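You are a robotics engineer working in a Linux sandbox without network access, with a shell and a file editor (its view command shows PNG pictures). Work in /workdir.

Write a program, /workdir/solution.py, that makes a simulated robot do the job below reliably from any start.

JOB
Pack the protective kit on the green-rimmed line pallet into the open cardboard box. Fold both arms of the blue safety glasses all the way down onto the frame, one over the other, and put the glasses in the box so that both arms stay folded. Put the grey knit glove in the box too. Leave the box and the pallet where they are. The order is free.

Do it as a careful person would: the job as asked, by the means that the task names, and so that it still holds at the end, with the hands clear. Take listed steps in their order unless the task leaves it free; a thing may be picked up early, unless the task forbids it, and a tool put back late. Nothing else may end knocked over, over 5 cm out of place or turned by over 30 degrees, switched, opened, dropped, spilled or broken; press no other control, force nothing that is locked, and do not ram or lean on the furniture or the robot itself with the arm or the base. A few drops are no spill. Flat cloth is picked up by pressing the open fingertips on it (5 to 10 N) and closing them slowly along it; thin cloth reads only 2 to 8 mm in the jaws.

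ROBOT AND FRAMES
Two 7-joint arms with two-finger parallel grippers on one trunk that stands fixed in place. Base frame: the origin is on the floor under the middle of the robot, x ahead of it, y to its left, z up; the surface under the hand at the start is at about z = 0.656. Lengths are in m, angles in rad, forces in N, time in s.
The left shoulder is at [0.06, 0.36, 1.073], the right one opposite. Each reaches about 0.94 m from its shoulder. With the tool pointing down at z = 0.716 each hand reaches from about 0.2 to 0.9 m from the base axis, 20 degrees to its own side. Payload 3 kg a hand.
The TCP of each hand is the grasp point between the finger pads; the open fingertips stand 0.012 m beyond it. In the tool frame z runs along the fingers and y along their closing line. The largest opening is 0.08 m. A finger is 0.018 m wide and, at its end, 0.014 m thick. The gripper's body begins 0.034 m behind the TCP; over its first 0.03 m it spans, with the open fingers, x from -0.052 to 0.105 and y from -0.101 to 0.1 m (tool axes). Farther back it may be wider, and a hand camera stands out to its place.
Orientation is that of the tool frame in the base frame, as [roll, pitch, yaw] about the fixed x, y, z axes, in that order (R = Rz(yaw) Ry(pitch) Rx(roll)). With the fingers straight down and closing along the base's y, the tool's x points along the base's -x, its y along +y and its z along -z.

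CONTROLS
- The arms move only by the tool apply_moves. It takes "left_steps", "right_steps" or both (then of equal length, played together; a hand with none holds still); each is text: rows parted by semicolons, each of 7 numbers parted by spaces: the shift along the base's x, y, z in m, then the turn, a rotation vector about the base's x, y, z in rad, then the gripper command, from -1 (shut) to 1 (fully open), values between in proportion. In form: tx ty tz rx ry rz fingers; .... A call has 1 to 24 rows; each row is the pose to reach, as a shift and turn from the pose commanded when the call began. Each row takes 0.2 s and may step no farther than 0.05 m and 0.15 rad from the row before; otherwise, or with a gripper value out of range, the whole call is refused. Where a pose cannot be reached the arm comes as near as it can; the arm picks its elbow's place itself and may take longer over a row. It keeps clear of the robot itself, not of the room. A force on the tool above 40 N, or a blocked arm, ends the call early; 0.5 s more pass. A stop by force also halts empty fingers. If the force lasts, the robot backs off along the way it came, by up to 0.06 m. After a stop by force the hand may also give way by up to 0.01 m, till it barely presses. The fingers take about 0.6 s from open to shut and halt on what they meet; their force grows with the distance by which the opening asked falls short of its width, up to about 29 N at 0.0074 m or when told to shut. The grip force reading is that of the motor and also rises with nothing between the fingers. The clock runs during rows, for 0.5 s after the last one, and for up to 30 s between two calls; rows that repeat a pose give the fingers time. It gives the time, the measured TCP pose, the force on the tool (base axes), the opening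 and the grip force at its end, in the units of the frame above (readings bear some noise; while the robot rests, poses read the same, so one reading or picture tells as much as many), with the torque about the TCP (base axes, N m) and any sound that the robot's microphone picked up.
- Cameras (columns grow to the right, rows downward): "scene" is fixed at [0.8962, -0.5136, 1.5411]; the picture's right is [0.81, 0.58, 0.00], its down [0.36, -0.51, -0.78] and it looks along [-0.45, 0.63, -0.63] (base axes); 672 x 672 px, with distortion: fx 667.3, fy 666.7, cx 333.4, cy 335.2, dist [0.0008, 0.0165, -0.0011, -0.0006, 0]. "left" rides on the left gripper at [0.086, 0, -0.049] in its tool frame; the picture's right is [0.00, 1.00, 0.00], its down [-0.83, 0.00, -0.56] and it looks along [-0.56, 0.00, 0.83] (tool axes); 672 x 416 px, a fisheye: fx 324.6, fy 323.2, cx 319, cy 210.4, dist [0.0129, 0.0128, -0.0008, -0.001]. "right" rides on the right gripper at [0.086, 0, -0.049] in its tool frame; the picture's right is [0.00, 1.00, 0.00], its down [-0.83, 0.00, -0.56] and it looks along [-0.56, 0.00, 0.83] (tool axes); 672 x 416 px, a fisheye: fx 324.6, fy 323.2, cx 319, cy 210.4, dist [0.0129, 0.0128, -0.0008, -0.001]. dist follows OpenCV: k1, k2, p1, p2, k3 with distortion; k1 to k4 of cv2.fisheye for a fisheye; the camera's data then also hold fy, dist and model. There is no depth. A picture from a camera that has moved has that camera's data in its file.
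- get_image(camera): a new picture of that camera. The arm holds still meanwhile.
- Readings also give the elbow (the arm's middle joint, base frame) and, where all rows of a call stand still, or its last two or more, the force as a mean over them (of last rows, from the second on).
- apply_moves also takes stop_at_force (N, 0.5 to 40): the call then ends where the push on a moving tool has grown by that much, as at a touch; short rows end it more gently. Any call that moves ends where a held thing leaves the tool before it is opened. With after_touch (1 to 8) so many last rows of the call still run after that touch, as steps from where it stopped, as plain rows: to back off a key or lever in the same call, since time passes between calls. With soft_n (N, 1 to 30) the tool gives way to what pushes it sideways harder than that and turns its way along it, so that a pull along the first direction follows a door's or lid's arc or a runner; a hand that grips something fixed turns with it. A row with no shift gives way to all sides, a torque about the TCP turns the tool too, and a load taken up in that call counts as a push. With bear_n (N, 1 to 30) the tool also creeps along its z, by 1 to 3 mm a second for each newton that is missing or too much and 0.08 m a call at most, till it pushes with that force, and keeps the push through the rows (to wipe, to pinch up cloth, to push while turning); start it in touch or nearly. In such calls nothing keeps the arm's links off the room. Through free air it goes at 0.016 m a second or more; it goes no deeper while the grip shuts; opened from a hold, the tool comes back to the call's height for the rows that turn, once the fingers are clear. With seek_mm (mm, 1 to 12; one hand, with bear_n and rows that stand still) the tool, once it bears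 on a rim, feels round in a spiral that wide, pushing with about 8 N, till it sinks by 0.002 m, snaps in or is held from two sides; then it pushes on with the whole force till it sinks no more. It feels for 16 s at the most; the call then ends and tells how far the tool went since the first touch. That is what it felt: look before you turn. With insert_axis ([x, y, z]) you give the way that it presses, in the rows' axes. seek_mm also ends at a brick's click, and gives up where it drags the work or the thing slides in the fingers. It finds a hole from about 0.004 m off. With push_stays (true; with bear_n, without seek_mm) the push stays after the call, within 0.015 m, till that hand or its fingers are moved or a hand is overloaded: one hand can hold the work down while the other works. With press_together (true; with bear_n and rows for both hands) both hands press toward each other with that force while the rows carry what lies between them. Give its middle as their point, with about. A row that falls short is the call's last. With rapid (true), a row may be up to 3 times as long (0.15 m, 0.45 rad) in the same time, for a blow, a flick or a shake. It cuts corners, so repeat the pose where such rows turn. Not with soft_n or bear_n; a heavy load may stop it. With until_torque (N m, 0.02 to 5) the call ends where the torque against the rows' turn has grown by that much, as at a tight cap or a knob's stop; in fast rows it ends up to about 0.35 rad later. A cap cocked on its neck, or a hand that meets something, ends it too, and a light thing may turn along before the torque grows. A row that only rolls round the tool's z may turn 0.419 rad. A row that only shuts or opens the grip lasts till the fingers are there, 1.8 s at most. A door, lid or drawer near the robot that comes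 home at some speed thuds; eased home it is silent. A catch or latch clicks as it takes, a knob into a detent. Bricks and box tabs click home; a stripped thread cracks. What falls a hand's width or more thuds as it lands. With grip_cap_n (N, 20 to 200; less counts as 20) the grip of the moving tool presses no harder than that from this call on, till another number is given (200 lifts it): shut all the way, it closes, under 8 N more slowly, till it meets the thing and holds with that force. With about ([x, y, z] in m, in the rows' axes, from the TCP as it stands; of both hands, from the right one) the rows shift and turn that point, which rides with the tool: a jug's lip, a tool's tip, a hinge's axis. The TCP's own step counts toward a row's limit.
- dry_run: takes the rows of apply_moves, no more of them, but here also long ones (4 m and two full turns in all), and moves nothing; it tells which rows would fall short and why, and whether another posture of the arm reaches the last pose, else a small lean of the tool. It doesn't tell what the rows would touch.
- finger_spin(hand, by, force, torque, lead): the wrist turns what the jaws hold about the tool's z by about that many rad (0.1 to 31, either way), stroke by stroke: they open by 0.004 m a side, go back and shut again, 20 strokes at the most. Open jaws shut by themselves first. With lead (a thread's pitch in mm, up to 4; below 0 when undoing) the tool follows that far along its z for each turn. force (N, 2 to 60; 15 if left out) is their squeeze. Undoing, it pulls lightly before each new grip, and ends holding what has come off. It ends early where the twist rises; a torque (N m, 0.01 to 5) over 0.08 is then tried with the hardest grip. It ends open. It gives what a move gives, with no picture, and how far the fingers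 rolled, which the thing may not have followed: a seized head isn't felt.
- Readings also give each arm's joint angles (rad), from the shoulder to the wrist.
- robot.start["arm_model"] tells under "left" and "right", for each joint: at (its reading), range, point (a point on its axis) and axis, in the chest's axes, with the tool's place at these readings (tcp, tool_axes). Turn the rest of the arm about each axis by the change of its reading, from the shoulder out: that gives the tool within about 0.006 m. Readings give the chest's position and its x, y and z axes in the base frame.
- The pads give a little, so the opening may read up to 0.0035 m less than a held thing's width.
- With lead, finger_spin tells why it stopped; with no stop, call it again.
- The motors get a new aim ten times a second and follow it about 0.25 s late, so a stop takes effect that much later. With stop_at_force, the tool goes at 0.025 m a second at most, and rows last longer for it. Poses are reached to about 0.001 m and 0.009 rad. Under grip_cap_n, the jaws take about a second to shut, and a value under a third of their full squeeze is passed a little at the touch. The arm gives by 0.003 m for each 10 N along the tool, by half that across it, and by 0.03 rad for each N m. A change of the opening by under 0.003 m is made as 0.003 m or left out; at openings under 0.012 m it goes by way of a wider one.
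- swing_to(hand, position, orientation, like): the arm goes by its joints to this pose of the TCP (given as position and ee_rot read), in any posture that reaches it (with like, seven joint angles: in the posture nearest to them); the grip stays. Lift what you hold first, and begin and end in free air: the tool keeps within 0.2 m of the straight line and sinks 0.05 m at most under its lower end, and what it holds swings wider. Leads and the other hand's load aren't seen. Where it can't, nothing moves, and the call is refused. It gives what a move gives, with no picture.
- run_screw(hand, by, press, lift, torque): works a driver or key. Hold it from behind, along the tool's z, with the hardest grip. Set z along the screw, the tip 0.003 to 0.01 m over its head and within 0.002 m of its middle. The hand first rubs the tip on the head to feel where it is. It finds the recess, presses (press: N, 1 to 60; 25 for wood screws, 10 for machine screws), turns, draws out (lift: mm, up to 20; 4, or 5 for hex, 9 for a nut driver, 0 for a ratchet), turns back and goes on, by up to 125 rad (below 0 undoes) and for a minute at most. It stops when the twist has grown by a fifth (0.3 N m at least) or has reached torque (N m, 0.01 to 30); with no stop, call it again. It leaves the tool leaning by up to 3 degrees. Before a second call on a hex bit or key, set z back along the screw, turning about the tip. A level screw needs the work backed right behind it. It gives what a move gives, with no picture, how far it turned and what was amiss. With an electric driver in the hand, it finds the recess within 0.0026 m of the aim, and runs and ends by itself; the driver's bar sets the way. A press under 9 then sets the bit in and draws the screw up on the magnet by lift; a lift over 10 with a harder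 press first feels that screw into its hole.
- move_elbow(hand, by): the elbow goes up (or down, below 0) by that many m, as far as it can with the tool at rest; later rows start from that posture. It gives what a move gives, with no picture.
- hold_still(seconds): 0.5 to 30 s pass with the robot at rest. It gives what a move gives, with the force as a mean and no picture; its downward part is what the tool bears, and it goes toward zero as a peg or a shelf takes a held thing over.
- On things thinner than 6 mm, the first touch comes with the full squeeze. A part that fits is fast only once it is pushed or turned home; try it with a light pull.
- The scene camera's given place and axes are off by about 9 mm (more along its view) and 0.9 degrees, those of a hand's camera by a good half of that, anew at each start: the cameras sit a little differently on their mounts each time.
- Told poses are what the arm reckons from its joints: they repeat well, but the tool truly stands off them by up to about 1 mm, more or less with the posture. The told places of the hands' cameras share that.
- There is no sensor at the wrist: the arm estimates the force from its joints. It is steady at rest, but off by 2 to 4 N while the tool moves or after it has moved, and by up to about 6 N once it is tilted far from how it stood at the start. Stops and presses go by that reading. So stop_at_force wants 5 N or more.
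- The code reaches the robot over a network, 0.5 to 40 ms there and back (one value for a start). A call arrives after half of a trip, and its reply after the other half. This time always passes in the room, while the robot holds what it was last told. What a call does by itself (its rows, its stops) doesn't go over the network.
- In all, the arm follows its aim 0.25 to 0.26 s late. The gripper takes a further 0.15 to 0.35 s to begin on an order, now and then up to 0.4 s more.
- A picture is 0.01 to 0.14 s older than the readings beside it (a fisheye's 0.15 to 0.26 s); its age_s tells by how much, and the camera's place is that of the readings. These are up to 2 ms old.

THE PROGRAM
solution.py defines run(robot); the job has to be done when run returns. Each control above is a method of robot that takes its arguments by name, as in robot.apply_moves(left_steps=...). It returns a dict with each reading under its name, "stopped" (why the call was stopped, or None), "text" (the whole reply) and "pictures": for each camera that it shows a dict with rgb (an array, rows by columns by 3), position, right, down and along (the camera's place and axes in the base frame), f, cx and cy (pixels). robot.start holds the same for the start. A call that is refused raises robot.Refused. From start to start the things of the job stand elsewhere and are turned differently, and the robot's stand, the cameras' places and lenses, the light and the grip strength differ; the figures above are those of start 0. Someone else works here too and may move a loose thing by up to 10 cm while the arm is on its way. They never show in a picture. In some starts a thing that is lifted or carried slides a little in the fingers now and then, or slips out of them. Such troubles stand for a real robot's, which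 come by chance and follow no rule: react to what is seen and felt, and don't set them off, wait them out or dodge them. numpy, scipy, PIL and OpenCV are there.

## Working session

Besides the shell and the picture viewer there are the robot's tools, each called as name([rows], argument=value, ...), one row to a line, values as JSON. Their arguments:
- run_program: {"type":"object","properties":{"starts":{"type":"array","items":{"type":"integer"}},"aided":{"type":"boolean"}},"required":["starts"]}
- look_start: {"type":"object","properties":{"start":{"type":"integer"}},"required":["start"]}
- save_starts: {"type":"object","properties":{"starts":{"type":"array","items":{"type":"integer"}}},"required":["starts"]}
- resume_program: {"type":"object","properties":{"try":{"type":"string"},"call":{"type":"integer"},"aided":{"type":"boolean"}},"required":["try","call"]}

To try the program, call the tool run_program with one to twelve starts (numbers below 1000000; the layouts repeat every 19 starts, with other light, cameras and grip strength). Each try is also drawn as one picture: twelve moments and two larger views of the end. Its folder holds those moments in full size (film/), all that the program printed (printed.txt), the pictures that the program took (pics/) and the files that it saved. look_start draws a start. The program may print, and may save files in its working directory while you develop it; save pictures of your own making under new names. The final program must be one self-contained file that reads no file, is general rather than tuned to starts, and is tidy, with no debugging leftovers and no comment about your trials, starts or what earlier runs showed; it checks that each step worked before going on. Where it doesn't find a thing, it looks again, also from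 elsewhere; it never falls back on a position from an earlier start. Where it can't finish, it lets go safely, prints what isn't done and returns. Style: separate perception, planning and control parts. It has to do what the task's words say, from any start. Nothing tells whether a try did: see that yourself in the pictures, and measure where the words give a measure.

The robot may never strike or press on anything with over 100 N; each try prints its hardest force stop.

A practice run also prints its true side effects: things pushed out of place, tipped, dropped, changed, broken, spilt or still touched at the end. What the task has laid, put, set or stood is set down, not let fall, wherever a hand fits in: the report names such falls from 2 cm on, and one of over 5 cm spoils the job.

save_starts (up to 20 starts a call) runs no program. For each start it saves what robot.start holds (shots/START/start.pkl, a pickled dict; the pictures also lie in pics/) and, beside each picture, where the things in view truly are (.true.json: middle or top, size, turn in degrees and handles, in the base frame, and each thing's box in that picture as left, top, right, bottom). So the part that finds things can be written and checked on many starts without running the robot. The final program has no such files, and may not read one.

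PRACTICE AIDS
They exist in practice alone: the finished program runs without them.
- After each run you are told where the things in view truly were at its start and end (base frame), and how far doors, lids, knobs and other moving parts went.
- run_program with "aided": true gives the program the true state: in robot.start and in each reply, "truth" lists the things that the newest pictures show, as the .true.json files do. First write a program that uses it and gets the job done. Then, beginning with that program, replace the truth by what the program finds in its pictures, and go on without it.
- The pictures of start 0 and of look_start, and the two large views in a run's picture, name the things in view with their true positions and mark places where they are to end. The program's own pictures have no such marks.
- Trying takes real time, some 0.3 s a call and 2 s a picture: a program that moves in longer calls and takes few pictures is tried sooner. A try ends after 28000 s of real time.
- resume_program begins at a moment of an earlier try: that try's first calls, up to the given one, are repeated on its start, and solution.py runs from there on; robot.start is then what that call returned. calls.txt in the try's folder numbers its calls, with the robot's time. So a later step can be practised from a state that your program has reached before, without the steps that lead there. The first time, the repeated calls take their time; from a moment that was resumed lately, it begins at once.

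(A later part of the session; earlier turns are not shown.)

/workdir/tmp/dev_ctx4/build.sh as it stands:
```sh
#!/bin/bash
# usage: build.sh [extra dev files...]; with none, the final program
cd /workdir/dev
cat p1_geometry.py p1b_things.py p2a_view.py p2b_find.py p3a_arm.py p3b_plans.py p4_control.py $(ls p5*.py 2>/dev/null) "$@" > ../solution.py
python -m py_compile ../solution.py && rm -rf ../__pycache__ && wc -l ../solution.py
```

run_program(starts=[172,164,98,89], aided=true)

```text
start 172: the program ran to its end; ended at 280 s after 160 calls; force stops 0; side effects: none; picture: runs/050_start172/film.png
truly, at the start (base frame, m): glasses left arm middle [0.467, -0.288, 0.82], turned to 0.0 degrees (shut 0.0, open 88.0); glasses right arm middle [0.534, -0.161, 0.82], turned to 0.0 degrees (shut 0.0, open 88.0); safety glasses middle [0.513, -0.232, 0.74], turned 59.0 degrees; open carton top [0.647, 0.195, 0.726], turned -85.0 degrees; knit glove middle [0.688, -0.153, 0.733]; open cardboard box middle [0.644, 0.193, 0.84], turned -85.0 degrees
truly, at the end (base frame, m): glasses left arm middle [0.617, 0.091, 0.77], turned to 86.8 degrees (shut 0.0, open 88.0); glasses right arm middle [0.634, 0.111, 0.77], turned to 87.0 degrees (shut 0.0, open 88.0); safety glasses middle [0.634, 0.088, 0.746], turned 33.0 degrees; open carton top [0.647, 0.195, 0.726], turned -85.0 degrees; knit glove middle [0.609, 0.255, 0.739]; open cardboard box middle [0.644, 0.193, 0.84], turned -85.0 degrees; second core drill carriage lock middle [0.554, 0.858, 1.094], turned to 0.0 degrees (shut 0.0, open 180.0)
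truly, parts that move: glasses left arm turns from 0 (shut) to 88 (open) degrees: 0 at the start, 0 to 86.8 on the way, 86.8 at the end; glasses right arm turns from 0 (shut) to 88 (open) degrees: 0 at the start, 0 to 87 on the way, 87 at the end; second core drill carriage lock turns from 0 (shut) to 180 (open) degrees: 0 at the start, 0 to 0 on the way, 0 at the end; first pallet turntable turns from 0 (shut) to 360 (open) degrees: 0 at the start, 0 to 0 on the way, -0 at the end; conveyor roller turns from 0 (shut) to 360 (open) degrees: 0 at the start, 0 to 0 on the way, 0 at the end; conveyor roller turns from 0 (shut) to 360 (open) degrees: 0 at the start, 0 to 0 on the way, 0 at the end; conveyor roller turns from 0 (shut) to 360 (open) degrees: 0 at the start, 0 to 0 on the way, 0 at the end; conveyor roller turns from 0 (shut) to 360 (open) degrees: 0 at the start, 0 to 0 on the way, 0 at the end
The glasses are folded and packed, and so is the glove.

start 164: the program ran to its end; ended at 245 s after 138 calls; force stops 0; side effects: none; picture: runs/050_start164/film.png
truly, at the start (base frame, m): glasses left arm middle [0.425, 0.04, 0.82], turned to 0.0 degrees (shut 0.0, open 88.0); glasses right arm middle [0.552, -0.028, 0.82], turned to 0.0 degrees (shut 0.0, open 88.0); safety glasses middle [0.481, -0.007, 0.74], turned -31.0 degrees; open carton top [0.557, 0.245, 0.726], turned -178.0 degrees; knit glove middle [0.688, -0.103, 0.733]; open cardboard box middle [0.555, 0.248, 0.84], turned -178.0 degrees
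truly, at the end (base frame, m): glasses left arm middle [0.486, 0.196, 0.769], turned to 87.9 degrees (shut 0.0, open 88.0); glasses right arm middle [0.492, 0.222, 0.769], turned to 88.0 degrees (shut 0.0, open 88.0); safety glasses middle [0.502, 0.201, 0.746], turned 60.0 degrees; open carton top [0.557, 0.245, 0.726], turned -177.0 degrees; knit glove middle [0.621, 0.24, 0.739]; open cardboard box middle [0.555, 0.248, 0.84], turned -177.0 degrees
truly, parts that move: glasses left arm turns from 0 (shut) to 88 (open) degrees: 0 at the start, 0 to 87.9 on the way, 87.9 at the end; glasses right arm turns from 0 (shut) to 88 (open) degrees: 0 at the start, 0 to 88 on the way, 88 at the end; first pallet turntable turns from 0 (shut) to 360 (open) degrees: 0 at the start, 0 to 0 on the way, 0 at the end; conveyor roller turns from 0 (shut) to 360 (open) degrees: 0 at the start, 0 to 0 on the way, 0 at the end; conveyor roller turns from 0 (shut) to 360 (open) degrees: 0 at the start, 0 to 0 on the way, 0 at the end; conveyor roller turns from 0 (shut) to 360 (open) degrees: 0 at the start, 0 to 0 on the way, 0 at the end; conveyor roller turns from 0 (shut) to 360 (open) degrees: 0 at the start, 0 to 0 on the way, 0 at the end; conveyor roller turns from 0 (shut) to 360 (open) degrees: 0 at the start, 0 to 0 on the way, 0 at the end
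The glasses are folded and packed, and so is the glove.

start 98: the program ran to its end; ended at 397 s after 227 calls; force stops 0; side effects: none; picture: runs/050_start98/film.png
truly, at the start (base frame, m): glasses left arm middle [0.467, -0.077, 0.82], turned to 0.0 degrees (shut 0.0, open 88.0); glasses right arm middle [0.608, -0.105, 0.82], turned to 0.0 degrees (shut 0.0, open 88.0); safety glasses middle [0.534, -0.105, 0.74], turned -14.0 degrees; open carton top [0.798, 0.142, 0.726], turned -176.0 degrees; knit glove middle [0.738, -0.203, 0.733]; open cardboard box middle [0.796, 0.145, 0.84], turned -176.0 degrees
truly, at the end (base frame, m): glasses left arm middle [0.734, 0.079, 0.77], turned to 87.4 degrees (shut 0.0, open 88.0); glasses right arm middle [0.718, 0.058, 0.769], turned to 88.0 degrees (shut 0.0, open 88.0); safety glasses middle [0.717, 0.081, 0.746], turned -144.0 degrees; open carton top [0.798, 0.142, 0.726], turned -176.0 degrees; knit glove middle [0.863, 0.143, 0.739]; open cardboard box middle [0.796, 0.145, 0.84], turned -176.0 degrees
truly, parts that move: glasses left arm turns from 0 (shut) to 88 (open) degrees: 0 at the start, 0 to 88 on the way, 87.4 at the end; glasses right arm turns from 0 (shut) to 88 (open) degrees: 0 at the start, 0 to 88 on the way, 88 at the end; first pallet turntable turns from 0 (shut) to 360 (open) degrees: 0 at the start, 0 to 0 on the way, -0 at the end; conveyor roller turns from 0 (shut) to 360 (open) degrees: 0 at the start, 0 to 0 on the way, 0 at the end; conveyor roller turns from 0 (shut) to 360 (open) degrees: 0 at the start, 0 to 0 on the way, -0 at the end; conveyor roller turns from 0 (shut) to 360 (open) degrees: 0 at the start, 0 to 0 on the way, -0 at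 the end; conveyor roller turns from 0 (shut) to 360 (open) degrees: 0 at the start, 0 to 0 on the way, -0 at the end; conveyor roller turns from 0 (shut) to 360 (open) degrees: 0 at the start, 0 to 0 on the way, 0 at the end
The glasses are folded and packed, and so is the glove.

start 89: the program ran to its end; ended at 262 s after 150 calls; force stops 0; side effects: none; picture: runs/050_start89/film.png
truly, at the start (base frame, m): glasses left arm middle [0.459, -0.26, 0.82], turned to 0.0 degrees (shut 0.0, open 88.0); glasses right arm middle [0.507, -0.124, 0.82], turned to 0.0 degrees (shut 0.0, open 88.0); safety glasses middle [0.497, -0.198, 0.74], turned 67.0 degrees; open carton top [0.663, 0.19, 0.726], turned -155.0 degrees; knit glove middle [0.688, -0.153, 0.733]; open cardboard box middle [0.66, 0.192, 0.84], turned -155.0 degrees
truly, at the end (base frame, m): glasses left arm middle [0.756, 0.261, 0.769], turned to 88.0 degrees (shut 0.0, open 88.0); glasses right arm middle [0.761, 0.235, 0.769], turned to 88.0 degrees (shut 0.0, open 88.0); safety glasses middle [0.743, 0.25, 0.746], turned -97.0 degrees; open carton top [0.663, 0.19, 0.726], turned -155.0 degrees; knit glove middle [0.64, 0.152, 0.739]; open cardboard box middle [0.66, 0.192, 0.84], turned -155.0 degrees
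truly, parts that move: glasses left arm turns from 0 (shut) to 88 (open) degrees: 0 at the start, 0 to 88 on the way, 88 at the end; glasses right arm turns from 0 (shut) to 88 (open) degrees: 0 at the start, 0 to 88 on the way, 88 at the end; first pallet turntable turns from 0 (shut) to 360 (open) degrees: 0 at the start, 0 to 0 on the way, 0 at the end; conveyor roller turns from 0 (shut) to 360 (open) degrees: 0 at the start, 0 to 0 on the way, 0 at the end; conveyor roller turns from 0 (shut) to 360 (open) degrees: 0 at the start, 0 to 0.1 on the way, 0.1 at the end; conveyor roller turns from 0 (shut) to 360 (open) degrees: 0 at the start, 0 to 0.1 on the way, 0.1 at the end; conveyor roller turns from 0 (shut) to 360 (open) degrees: 0 at the start, 0 to 0.1 on the way, 0.1 at the end; conveyor roller turns from 0 (shut) to 360 (open) degrees: 0 at the start, 0 to 0 on the way, 0 at the end
The glasses are folded and packed, and so is the glove.
```

```bash
cd /workdir; for s in 172 164 98 89; do echo == $s; grep -E ">fold|>carry|>shift|track_glasses|STOP|!" runs/050_start$s/trace.txt | sed 's/  */ /g; s/up\[[^]]*\]//' | cut -c1-170; done
```

```text
== 172
 51.6 #35 >fold r[[ 0.496 -0.235 1.035] s17]
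 83.0 #51 track_glasses off1mm/-1d G[ 0.513 -0.233 0.72 ] y58  f[85.3 0. ] TRUE [0.513, -0.233, 0.74] y58.0 tilt0 f[85.9, 0.0] pic11
 83.0 #51 >fold r[[ 0.498 -0.214 1.035] s20]
112.1 #67 track_glasses off1mm/1d G[ 0.513 -0.232 0.72 ] y59  f[85.2 85.9] TRUE [0.513, -0.232, 0.74] y59.0 tilt0 f[86.4, 86.6] pic14
112.1 #67 >carry l[[ 0.539 -0.187 0.737] s-8]l[[0.676 0.121 0.744] s8] at[ 0.052 -0. 0.017] turn-24
163.7 #92 track_glasses off4mm/-2d G[0.633 0.087 0.726] y33  f[86.7 87.8] TRUE [0.634, 0.088, 0.746] y33.0 tilt0 f[86.8, 87.0] pic18
176.8 #101 >shift r[[ 0.641 -0.124 0.736] s12]r[[ 0.549 -0.229 0.748] s85] at[0.04 0. 0.014] turn60
221.0 #126 >carry l[[ 0.547 -0.23 0.735] s17]l[[0.663 0.236 0.754] s14] at[0.04 0. 0.014] turn132
278.3 #159 track_glasses off0mm/0d G[0.633 0.087 0.726] y33  f[87.4 87.8] TRUE [0.634, 0.088, 0.746] y33.0 tilt0 f[86.8, 87.0] pic29
== 164
 48.4 #35 >fold r[[0.479 0.003 1.035] s-10]
 78.2 #51 track_glasses off3mm/-4d G[ 0.48 -0.006 0.72 ] y-35  f[85.3 0.1] TRUE [0.481, -0.005, 0.74] y-35.0 tilt0 f[86.5, 0.0] pic11
 78.2 #51 >fold r[[0.504 0.004 1.035] s12]
104.0 #67 track_glasses off1mm/2d G[ 0.481 -0.006 0.72 ] y-33  f[85.9 84.5] TRUE [0.482, -0.005, 0.74] y-33.0 tilt0 f[86.6, 85.4] pic14
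104.0 #67 >carry l[[ 0.525 -0.035 0.737] s-9]l[[0.525 0.25 0.744] s25] at[0.052 0. 0.017] turn95
154.1 #92 track_glasses off4mm/-3d G[0.504 0.201 0.726] y60  f[87.4 86.3] TRUE [0.502, 0.201, 0.746] y60.0 tilt0 f[87.0, 85.8] pic18
154.1 #92 >carry l[[ 0.64 -0.074 0.734] s20]l[[0.613 0.293 0.754] s-4] at[ 0.04 -0. 0.014] turn-50
214.0 #120 track_glasses off1mm/0d G[0.503 0.201 0.726] y60  f[87.6 85.9] TRUE [0.502, 0.201, 0.746] y60.0 tilt0 f[87.0, 85.9] pic23
214.0 #120 >fold l[[0.492 0.224 1.035] s5]
243.2 #137 track_glasses off1mm/0d G[0.504 0.2 0.726] y60  f[88.7 88. ] TRUE [0.502, 0.201, 0.746] y60.0 tilt0 f[87.9, 88.0] pic26
== 98
 46.1 #35 >fold r[[ 0.551 -0.092 1.035] s6]
 89.7 #63 track_glasses off3mm/3d G[ 0.535 -0.105 0.72 ] y-12  f[ 0.5 80.9] TRUE [0.535, -0.105, 0.74] y-12.0 tilt0 f[0.0, 82.0] pic14
 89.7 #63 >fold r[[ 0.53 -0.09 1.035] s18]
136.9 #91 track_glasses off1mm/-1d G[ 0.535 -0.105 0.72 ] y-13  f[85.5 83.7] TRUE [0.535, -0.105, 0.74] y-13.0 tilt0 f[85.7, 85.6] pic20
136.9 #91 >carry l[[ 0.484 -0.093 0.737] s9]l[[0.763 0.107 0.745] s-12] at[-0.052 -0. 0.017] turn-133
219.4 #128 track_glasses off4mm/1d G[0.718 0.082 0.726] y-145  f[88.2 87.3] TRUE [0.718, 0.08, 0.746] y-145.0 tilt0 f[86.0, 86.0] pic27
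233.8 #137 >shift r[[ 0.692 -0.176 0.735] s20]r[[ 0.482 -0.176 0.749] s97] at[0.04 0. 0.014] turn0
281.1 #163 >carry l[[ 0.479 -0.175 0.735] s20]l[[0.819 0.174 0.755] s4] at[ 0.04 -0. 0.014] turn-3
337.1 #192 track_glasses off2mm/-0d G[0.717 0.081 0.726] y-145  f[85.5 85. ] TRUE [0.718, 0.08, 0.746] y-145.0 tilt0 f[86.1, 86.0] pic38
337.1 #192 >fold l[[0.714 0.085 1.035] s4]
365.7 #209 track_glasses off1mm/-0d G[0.715 0.081 0.726] y-145  f[87.6 87.1] TRUE [0.717, 0.08, 0.746] y-145.0 tilt0 f[88.0, 88.0] pic41
365.7 #209 >fold l[[0.708 0.069 1.035] s-6]
394.3 #226 track_glasses off2mm/0d G[0.714 0.082 0.726] y-144  f[87.3 87.4] TRUE [0.717, 0.081, 0.746] y-144.0 tilt0 f[87.4, 88.0] pic44
== 89
 47.9 #35 >fold r[[ 0.481 -0.205 1.035] s17]
 81.0 #51 track_glasses off0mm/-3d G[ 0.496 -0.2 0.72 ] y65  f[85. -0.4] TRUE [0.496, -0.199, 0.74] y64.0 tilt0 f[85.3, 0.0] pic11
 81.0 #51 >fold r[[ 0.478 -0.186 1.035] s7]
110.2 #67 track_glasses off1mm/-0d G[ 0.496 -0.199 0.72 ] y65  f[85.5 85.9] TRUE [0.496, -0.199, 0.74] y65.0 tilt0 f[86.3, 86.3] pic14
110.2 #67 >carry l[[ 0.519 -0.152 0.737] s-15]l[[0.74 0.196 0.744] s-0] at[0.052 0. 0.017] turn-160
163.9 #92 track_glasses off2mm/-2d G[0.742 0.246 0.726] y-97  f[86.6 85.3] TRUE [0.743, 0.249, 0.746] y-97.0 tilt0 f[86.8, 86.7] pic18
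163.9 #92 >fold l[[0.759 0.234 1.035] s2]
191.1 #109 track_glasses off1mm/0d G[0.743 0.247 0.726] y-97  f[87.4 87. ] TRUE [0.743, 0.25, 0.746] y-97.0 tilt0 f[88.0, 88.0] pic21
191.1 #109 >carry r[[ 0.641 -0.125 0.736] s12]r[[0.595 0.174 0.754] s-12] at[0.04 0. 0.014] turn4
259.8 #149 track_glasses off0mm/0d G[0.743 0.247 0.726] y-97  f[88. 87.2] TRUE [0.743, 0.25, 0.746] y-97.0 tilt0 f[88.0, 88.0] pic26
```

```bash
cd /workdir && dev/build.sh && cp solution.py final_v5.py.txt && cat dev/p1_geometry.py dev/p2a_view.py dev/p3a_arm.py && sed -n 1,12p dev/p3b_plans.py
```

```text
1939 ../solution.py
"""Fold the safety glasses and pack them, with the knit glove, into the open box.

The file has five parts: geometry, perception, planning, control and the job itself.
Lengths are in metres, angles in radians, and poses in the robot's base frame.
"""
from contextlib import suppress
from copy import copy
from dataclasses import dataclass, field, replace
from functools import cached_property
from itertools import permutations, product

import cv2
import numpy as np
from scipy.optimize import least_squares
from scipy.spatial import cKDTree
from scipy.spatial.transform import Rotation

# ======================================================================================
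# Geometry: the shapes of the things and of the hand
# ======================================================================================

X, Y, Z = np.eye(3)
NO_POINTS = np.zeros((0, 3))
HANDS = ("right", "left")
FULL_OPENING = 0.08
FINGERTIP = 0.012                           # the fingertips stand this far beyond the TCP
CAMERA_IN_TOOL = np.array([0.086, 0.0, -0.049])
CAMERA_PITCH = 0.595                        # the hand camera's lean from the tool's z

BOX_HEIGHT = 0.240
BOX_FLOOR = 0.006                           # thickness of the box's bottom
BOX_INNER = np.array([0.181, 0.136])        # half sizes
BOX_RIM = np.array([0.189, 0.1435])
BOX_FLAPS = np.array([0.204, 0.159])
BOX_FLAP_HEIGHT = 0.110                     # lower edge of the flaps that hang outside


def unit(v):
    v = np.asarray(v, float)
    return v / np.linalg.norm(v, axis=-1, keepdims=True)


def turn(vector):
    """Rotation matrix of a rotation vector."""
    return Rotation.from_rotvec(vector).as_matrix()


def turn_between(start, end):
    """Rotation vector that takes one orientation to another."""
    return Rotation.from_matrix(end @ np.swapaxes(start, -1, -2)).as_rotvec()


def heading(angle):
    return np.array([np.cos(angle), np.sin(angle), 0.0])


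def azimuth(v):
    return np.arctan2(v[..., 1], v[..., 0])


def wrap(angle):
    return (angle + np.pi) % (2 * np.pi) - np.pi


def tool_down(yaw, lean=0.0, toward=0.0):
    """Tool pointing down, its camera facing `yaw`, the wrist leaning by `lean` to `toward`."""
    upright = turn(Z * yaw) @ np.diag([-1.0, 1.0, -1.0])
    return turn(np.cross(Z, heading(toward)) * lean) @ upright


def resample(points, step):
    """Evenly spaced points along a polyline."""
    points = np.asarray(points, float)
    length = np.r_[0, np.cumsum(np.linalg.norm(np.diff(points, axis=0), axis=1))]
    at = np.linspace(0, length[-1], int(np.ceil(length[-1] / step)) + 1)
    return np.column_stack([np.interp(at, length, column) for column in points.T])


def distance_to(points, centres):
    return cKDTree(points).query(centres)[0] if len(points) else np.full(centres.shape[:-1], np.inf)


def rectangle_distance(points, half):
    """Signed distance of 2D points from a centred rectangle."""
    gap = np.abs(points) - half
    return np.linalg.norm(np.maximum(gap, 0), axis=-1) + np.minimum(gap.max(axis=-1), 0)


@dataclass
class Box:
    """The open box: the middle of its underside and the heading of its long side."""
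    origin: np.ndarray
    yaw: float

    @property
    def rim(self):
        return self.origin[2] + BOX_HEIGHT

    @property
    def floor(self):
        return self.origin[2] + BOX_FLOOR

    def local(self, points):
        return (np.asarray(points) - self.origin) @ turn(Z * self.yaw)

    def world(self, points):
        return np.asarray(points) @ turn(Z * self.yaw).T + self.origin

    def corners(self, half, height):
        return self.world([[a * half[0], b * half[1], height] for a, b in ((1, 1), (-1, 1), (-1, -1), (1, -1))])

    def hull(self):
        return np.vstack([self.corners(BOX_RIM, BOX_HEIGHT), self.corners(BOX_RIM - 0.005, 0.0),
                          self.corners((BOX_FLAPS[0], BOX_INNER[1]), BOX_FLAP_HEIGHT),
                          self.corners((BOX_INNER[0], BOX_FLAPS[1]), BOX_FLAP_HEIGHT)])

    def contains(self, points, margin=0.0):
        local = self.local(points)
        return (rectangle_distance(local[..., :2], BOX_INNER) < -margin) & (local[..., 2] < BOX_HEIGHT)

    def wall_distance(self, points):
        local = self.local(points)
        flat = np.maximum(rectangle_distance(local[..., :2], BOX_FLAPS),
                          -rectangle_distance(local[..., :2], BOX_INNER))
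        above = local[..., 2] - BOX_HEIGHT
        return np.hypot(np.maximum(flat, 0), np.maximum(above, 0)) + np.minimum(np.maximum(flat, above), 0)

    def hides(self, eye, points):
        """Whether a wall stands between the eye and each point."""
        eye, points = self.local(eye), self.local(points)
        hidden = np.zeros(points.shape[:-1], bool)
        for axis, side in product((0, 1), (-1, 1)):
            span = points[..., axis] - eye[..., axis]
            share = (side * BOX_RIM[axis] - eye[..., axis]) / np.where(np.abs(span) < 1e-9, 1e-9, span)
            hit = eye + share[..., None] * (points - eye)
            hidden |= ((share > 0) & (share < 1) & (hit[..., 2] < BOX_HEIGHT)
                       & (np.abs(hit[..., 1 - axis]) < BOX_FLAPS[1 - axis]))
        return hidden


# ======================================================================================
# Perception: cameras, colour masks, and model fits for the box, glasses, glove and pallet
# ======================================================================================

class Camera:
    """What is learned about one camera: its colour balance and the error of its mount."""

    def __init__(self, picture):
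        self.mount = np.zeros(6)    # shift, then turn, in the camera's own axes
        self.gains = self._white_balance(np.asarray(picture["rgb"], float).reshape(-1, 3))

    @staticmethod
    def _white_balance(colours):
        """Channel gains that make the light, nearly colourless parts of a picture grey."""
        colours = colours[(colours.max(axis=1) < 250) & (colours.min(axis=1) > 0.7 * colours.max(axis=1))]
        light = np.log(colours[colours.sum(axis=1) >= np.percentile(colours.sum(axis=1), 80)] + 1)
        return np.exp(-np.median(light - light.mean(axis=1, keepdims=True), axis=0))


class View:
    """One picture, colour-balanced, with the place and lens of its camera."""

    def __init__(self, camera, picture, opening=FULL_OPENING):
        self.camera, self.opening = camera, opening
        self.rgb = (np.asarray(picture["rgb"]) * camera.gains).astype(np.float32)
        self.hue, self.saturation, self.value = cv2.split(cv2.cvtColor(self.rgb / 255, cv2.COLOR_RGB2HSV))
        self.told_position = np.array(picture["position"], float)
        self.told_axes = Rotation.from_matrix(
            np.column_stack([picture["right"], picture["down"], picture["along"]])).as_matrix()
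        self.matrix = np.array([[picture["f"], 0, picture["cx"]], [0, picture["fy"], picture["cy"]], [0, 0, 1.0]])
        self.dist = np.array(picture["dist"], float)
        self.fisheye = picture["model"] == "fisheye"

    @cached_property
    def blue_hue(self):
        """For each pixel, the hue of the purest blue near it, which blurred edges do not sway."""
        weight = (self.saturation * self.value) ** 4 * ((self.hue > 195) & (self.hue < 265)) + 1e-12
        return cv2.GaussianBlur(weight * self.hue, (0, 0), 2) / cv2.GaussianBlur(weight, (0, 0), 2)

    def pose(self, mount=None):
        mount = self.camera.mount if mount is None else mount
        return self.told_position + self.told_axes @ mount[:3], self.told_axes @ turn(mount[3:])

    def remounted(self, mounts):
        """This view as it would be if its camera had the mount given for it in `mounts`."""
        view = copy(self)
        view.camera = copy(self.camera)
        view.camera.mount = mounts.get(self.camera, self.camera.mount)
        return view

    @property
    def eye(self):
        return self.pose()[0]

    def project(self, points):
        eye, axes = self.pose()
        x, y, z = np.moveaxis((np.asarray(points) - eye) @ axes, -1, 0)
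        k = self.dist
        if self.fisheye:
            radius = np.hypot(x, y) + 1e-12
            angle = np.minimum(np.arctan2(radius, z), 1.6)
            scale = angle * np.polyval([k[3], k[2], k[1], k[0], 1], angle ** 2) / radius
            x, y = x * scale, y * scale
        else:
            x, y = np.clip(x / np.maximum(z, 1e-3), -2, 2), np.clip(y / np.maximum(z, 1e-3), -2, 2)
            square = x * x + y * y
            scale = np.polyval([k[4], k[1], k[0], 1], square)
            x, y = (x * scale + 2 * k[2] * x * y + k[3] * (square + 2 * x * x),
                    y * scale + 2 * k[3] * x * y + k[2] * (square + 2 * y * y))
        return np.stack([x, y], axis=-1) * self.matrix.diagonal()[:2] + self.matrix[:2, 2]

    def bearings(self, pixels):
        """Unit rays through these pixels, in the camera's own axes."""
        pixels = np.ascontiguousarray(pixels, float).reshape(-1, 1, 2)
        if not len(pixels):
            return np.zeros((0, 3))
        undistort = cv2.fisheye.undistortPoints if self.fisheye else cv2.undistortPoints
        flat = undistort(pixels, self.matrix, self.dist).reshape(-1, 2)
        return unit(np.column_stack([flat, np.ones(len(flat))]))

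    def rays(self, pixels):
        return self.bearings(pixels) @ self.pose()[1].T

    def on_plane(self, pixels, height):
        """Where the pixels' rays meet a level plane; far away for those that never do."""
        rays = self.rays(pixels)
        return self.eye + rays * ((height - self.eye[2]) / np.minimum(rays[:, 2], -1e-3))[:, None]

    def usable(self, pixels):
        """Whether the pixels lie in the picture, and not on the hand that carries the camera."""
        x, y = np.moveaxis(pixels, -1, 0)
        rows, columns = self.rgb.shape[:2]
        inside = (x > 3) & (x < columns - 4) & (y > 3) & (y < rows - 4)
        if not self.fisheye:
            return inside
        x, y = (x - self.matrix[0, 2]) / self.matrix[0, 0], (y - self.matrix[1, 2]) / self.matrix[1, 1]
        return inside & clear_of_hand(x, y, self.opening)

    def sample(self, image, points):
        """The image's values where the points show."""
        x, y = np.moveaxis(np.rint(self.project(points)).astype(int), -1, 0)
        return image[np.clip(y, 0, image.shape[0] - 1), np.clip(x, 0, image.shape[1] - 1)]

    def sees(self, points, box=None):
        seen = self.usable(self.project(points))
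        return seen if box is None else seen & ~box.hides(self.eye, points)


def clear_of_hand(x, y, opening):
    """Whether a hand camera has a free view at these angles to the right and down."""
    gap = np.arctan(opening / 2 / 0.1) - 0.08
    on_finger = (y > 0.19) & (np.abs(x) > gap) & (np.abs(x) < gap + 0.30 + 0.9 * (y - 0.19))
    return (np.hypot(x, y) < 1.02) & (y < 0.50) & ~on_finger


def colour_mask(view, hues, saturation, chroma):
    return ((view.hue > hues[0]) & (view.hue < hues[1]) & (view.saturation > saturation)
            & (view.saturation * view.value > chroma))


def closed(mask, size=3):
    return cv2.morphologyEx(mask.astype(np.uint8), cv2.MORPH_CLOSE, np.ones((size, size), np.uint8)) > 0


def edge_of(mask):
    return mask & (cv2.erode(mask.astype(np.uint8), cv2.getStructuringElement(cv2.MORPH_CROSS, (3, 3))) == 0)


def pixels_of(mask):
    return np.argwhere(mask)[:, ::-1].astype(float)


def thinned(rows, count):
    """At most `count` of the rows, spread over all of them."""
    return rows[np.random.default_rng(0).permutation(len(rows))[:count]]


def frame_mask(view):
    """The deep blue of the glasses, followed into the shade from where it is bright."""
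    chroma_nearby = cv2.dilate(view.saturation * view.value, np.ones((7, 7), np.uint8))
    faint = closed(colour_mask(view, (227, 258), 0.42, np.clip(0.4 * chroma_nearby, 0.04, 0.11)) & (view.blue_hue > 229))
    _, patches = cv2.connectedComponents(cv2.dilate(faint.astype(np.uint8), np.ones((5, 5), np.uint8)))
    return faint & np.isin(patches, patches[colour_mask(view, (227, 258), 0.45, 0.11)])


def cuff_mask(view):
    """The lighter blue of the glove's hem."""
    return colour_mask(view, (205, 240), 0.38, 0.06) & (view.blue_hue < 229)


def green_mask(view):
    """The green of the pallet's rim."""
    return colour_mask(view, (135, 180), 0.35, 0.08)


def cardboard_mask(view):
    """Brown with enough yellow in it to tell it from the conveyor's pale rail."""
    brown = colour_mask(view, (15, 55), 0.17, 0.05) & (view.saturation * view.hue > 7.5)
    return closed(cv2.medianBlur(brown.astype(np.uint8), 3), 5)


def ray_offsets(eye, rays, starts, ends, radius):
    """The angle by which each ray misses the nearest of some straight rods; negative within one."""
    start, span = starts - eye, ends - starts
    start_along, span_along = rays @ start.T, rays @ span.T
    product_across = (start * span).sum(axis=1) - start_along * span_along
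    span_across = (span * span).sum(axis=1) - span_along ** 2
    share = np.clip(-product_across / (span_across + 1e-12), 0, 1)
    square = (start * start).sum(axis=1) - start_along ** 2 + 2 * share * product_across + share ** 2 * span_across
    across = np.sqrt(np.maximum(square, 1e-12))
    return ((across - radius) / np.hypot(across, start_along + share * span_along)).min(axis=1)


# ======================================================================================
# Planning: the arm's kinematics and body, and the search for clear tool paths
# ======================================================================================

def hand_spheres():
    """Spheres (x, y, z, radius) in the tool frame that fill the gripper's body and flange."""
    spheres = [(0, y, -0.053, 0.020) for y in np.linspace(-0.083, 0.083, 9)]
    spheres += [(0, y, -0.076, 0.031) for y in np.linspace(-0.073, 0.073, 7)]
    spheres += [(-0.038, y, z, 0.017) for y in (-0.009, 0.009) for z in (-0.056, -0.078)]
    spheres += [(0.090, 0, -0.062, 0.027), (0.062, 0, -0.080, 0.015), (0.040, 0, -0.090, 0.015)]
    spheres += [(0, 0, -0.125, 0.047), (0, 0, -0.160, 0.047), (0, 0.07, -0.125, 0.030), (0, -0.07, -0.125, 0.030)]
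    return np.array(spheres)


def finger_spheres(opening):
    """Spheres in the tool frame that fill the fingers at this opening."""
    return np.array([(0, side * (opening / 2 + out), z, radius) for side in (-1, 1)
                     for out, z, radius in ((0.007, 0.003, 0.009), (0.010, -0.012, 0.011), (0.014, -0.027, 0.013))])


class ArmModel:
    """One arm's kinematics and bulk. All methods work on many postures at once."""

    def __init__(self, model, chest):
        self.zero = np.array(model["at"])
        self.limits = np.array(model["range"])
        self.points = np.array(model["point"]) + chest
        self.axes = unit(model["axis"])
        self.tcp = np.array(model["tcp"]) + chest
        self.tool_axes = Rotation.from_matrix(np.array(model["tool_axes"]).T).as_matrix()
        self.cross = np.array([np.cross(np.eye(3), axis) for axis in self.axes])
        self.shoulder = self.points[0]
        self.link_spheres = self._link_spheres()

    def _link_spheres(self):
        """Spheres that fill the elbow, forearm and wrist, as {joint: (x, y, z, radius) rows}."""
        elbow, wrist, down = self.points[3], self.points[4], self.tool_axes[:, 2]
        ahead = self.points[6] - wrist
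        ahead = unit(ahead - down * (ahead @ down))
        side = np.cross(down, ahead) * np.sign(self.shoulder[1])      # the arms are mirror images
        along = self.axes[4] * np.sign(self.axes[4] @ (wrist - elbow))
        forearm = [(0.055, 0.0, 0.058), (0.082, 0.0, 0.054), (0.088, 0.05, 0.042), (0.084, 0.09, 0.042),
                   (0.072, 0.13, 0.043), (0.045, 0.17, 0.048), (0.015, 0.21, 0.058), (0.0, 0.26, 0.062),
                   (0.0, 0.32, 0.065)]
        head = [(0.0, 0.0, 0.053), (0.045, 0.0, 0.053), (0.088, -0.035, 0.049), (0.088, 0.015, 0.049)]
        return {3: np.array([[*elbow, 0.09]]),
                4: np.array([[*(wrist + side * s - along * back), r] for s, back, r in forearm]),
                5: np.array([[*(wrist + ahead * a + down * d), r] for a, d, r in head])}

    def frames(self, joints):
        """Each link's rigid motion from the reference posture, as (rotations, shifts)."""
        rotation, shift, frames = np.eye(3)[None], np.zeros((1, 3)), []
        for point, cross, angle in zip(self.points, self.cross, (np.atleast_2d(joints) - self.zero).T):
            angle = angle[:, None, None]
            step = np.eye(3) + np.sin(angle) * cross + (1 - np.cos(angle)) * (cross @ cross)
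            shift = shift + (rotation @ (point - step @ point)[..., None])[..., 0]
            rotation = rotation @ step
            frames.append((rotation, shift))
        return frames

    def tool(self, frames):
        rotation, shift = frames[6]
        return rotation @ self.tcp + shift, rotation @ self.tool_axes

    def follow(self, joints, position, orientation, rounds=3, roll=None):
        """Move the joints to a tool pose by the least change, as the robot's controller does.

        With `roll`, the upper arm's roll joint is held at that angle instead.
        Returns the joints and how far the pose is missed.
        """
        joints = np.array(joints, float)
        if roll is not None:
            joints[:, 2] = roll
        for left in range(rounds, -1, -1):
            frames = self.frames(joints)
            tcp, axes = self.tool(frames)
            error = np.hstack([position - tcp, 0.2 * turn_between(axes, orientation)])
            if not left:
                return joints, np.linalg.norm(error, axis=1)
            spin = np.stack([r @ axis for (r, _), axis in zip(frames, self.axes)], axis=1)
            pivot = np.stack([r @ point + s for (r, s), point in zip(frames, self.points)], axis=1)
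            jacobian = np.concatenate([np.cross(spin, tcp[:, None] - pivot), 0.2 * spin], axis=2)
            if roll is not None:
                jacobian[:, 2] = 0
            normal = jacobian.transpose(0, 2, 1) @ jacobian + 2e-5 * np.eye(6)
            step = (jacobian @ np.linalg.solve(normal, error[..., None]))[..., 0]
            step *= np.minimum(1, 0.4 / (np.abs(step).max(axis=1, keepdims=True) + 1e-9))
            joints = np.clip(joints + step, *self.limits.T)

    def posture(self, position, orientation, roll=0.0):
        """The elbow-up posture, with an unflipped wrist, for each tool pose."""
        position, orientation = np.atleast_2d(position), np.reshape(orientation, (-1, 3, 3))
        seed = np.tile([0.0, 0.1, 0.0, 2.0, 0.0, 1.04, 0.0], (len(position), 1))
        seed[:, 0] = azimuth(position - self.shoulder) * np.sign(self.axes[0, 2])
        _, axes = self.tool(self.frames(seed))
        spin = turn_between(axes, orientation)[:, 2] * np.sign(self.axes[6, 2])
        middle = self.limits[6].mean()
        seed[:, 6] = np.clip(middle + wrap(spin - middle), *self.limits[6])
        return self.follow(seed, position, orientation, rounds=12, roll=roll)

    def slack(self, joints):
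        """Distance from the nearest joint limit, counting a stretched elbow as one."""
        to_limits = np.minimum(joints - self.limits[:, 0], self.limits[:, 1] - joints).min(axis=1)
        return np.minimum(to_limits, joints[:, 3] - 0.5)

    def body(self, joints, extra):
        """Centres and radii of the arm's spheres; `extra` adds spheres in the tool frame."""
        frames = self.frames(joints)
        tcp, axes = self.tool(frames)
        groups = [(spheres, *frames[joint]) for joint, spheres in self.link_spheres.items()]
        groups += [(HAND_SPHERES, axes, tcp), (extra, axes, tcp)]
        centres = [s[..., :3] @ rotation.transpose(0, 2, 1) + shift[:, None] for s, rotation, shift in groups]
        radii = [s[..., 3].reshape(-1, s.shape[-2])[0] for s, _, _ in groups]
        return np.concatenate(centres, axis=1), np.concatenate(radii)


HAND_SPHERES = hand_spheres()
SHUT_FINGERTIPS = 0.001 * np.array(list(product(range(-9, 10, 2), range(-14, 15, 2), range(-12, 1, 2))))
WALL_GAP = 0.010            # least distance kept from the box,
THING_GAP = 0.007           # from other things,
WORK_GAP = 0.0035           # and of the gripper's body from the thing worked on
GROUND_GAP = 0.0015         # least height of a fingertip over the pallet
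EDGE_GAP = 0.070            # a thing that is lifted nearer than this to the pallet's edge could fall off it
AMPLE_MARGIN = 0.020        # more room than this makes a path no better
CROWDED_SCORE = -0.020      # a way into the box that scores less lays two things all but in touch
HOVER_EMPTY = 0.075         # height of the TCP over the box's rim while the arm swings
```

```bash
cd /workdir && grep -nE "truth|open\(|pickle|json|dev only|import " solution.py; grep -niE "#.*(start [0-9]|trial|run [0-9]|earlier|layout)" solution.py; awk 'length>125' solution.py | wc -l; python -m pyflakes solution.py 2>&1 | head; diff final_v4.py.txt solution.py
```

```text
6:from contextlib import suppress
7:from copy import copy
8:from dataclasses import dataclass, field, replace
9:from functools import cached_property
10:from itertools import permutations, product
12:import cv2
13:import numpy as np
14:from scipy.optimize import least_squares
15:from scipy.spatial import cKDTree
16:from scipy.spatial.transform import Rotation
0
python3.13: No module named pyflakes
146c146,147
< FOLD_TOLERANCE = np.radians(6)      # how far pictures may misjudge a folded arm
---
> FOLD_DOUBT = np.radians(2)          # an arm that looks this far from its stop may be off it,
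> FOLD_TOLERANCE = np.radians(6)      # and this far, it surely is
212a214,216
>     def arms_short_by(self, angle):
>         return [arm for arm in (LEFT_ARM, RIGHT_ARM) if self.folds[arm] < FOLD_STOP - angle]
> 
215c219
<         return [arm for arm in (LEFT_ARM, RIGHT_ARM) if self.folds[arm] < FOLD_STOP - FOLD_TOLERANCE]
---
>         return self.arms_short_by(FOLD_TOLERANCE)
1828c1832
<         seen = scout.glasses is not None and scout.glasses.folds[arm] > FOLD_STOP - FOLD_TOLERANCE / 2
---
>         seen = scout.glasses is not None and arm not in scout.glasses.arms_short_by(FOLD_DOUBT)
1831a1836,1841
>     def review_glasses(self, expected):
>         """Look at the glasses after a move; an arm that has crept off its stop is to be pressed again."""
>         self.scout.track_glasses(expected)
>         for arm in self.scout.glasses.arms_short_by(FOLD_DOUBT) if self.scout.glasses is not None else ():
>             self.presses_due[arm] = MOST_PRESSES
> 
1841c1851
<         self.scout.track_glasses(move.result)
---
>         self.review_glasses(move.result)
1896c1906
<         scout.track_glasses(scout.glasses)
---
>         self.review_glasses(scout.glasses)
```

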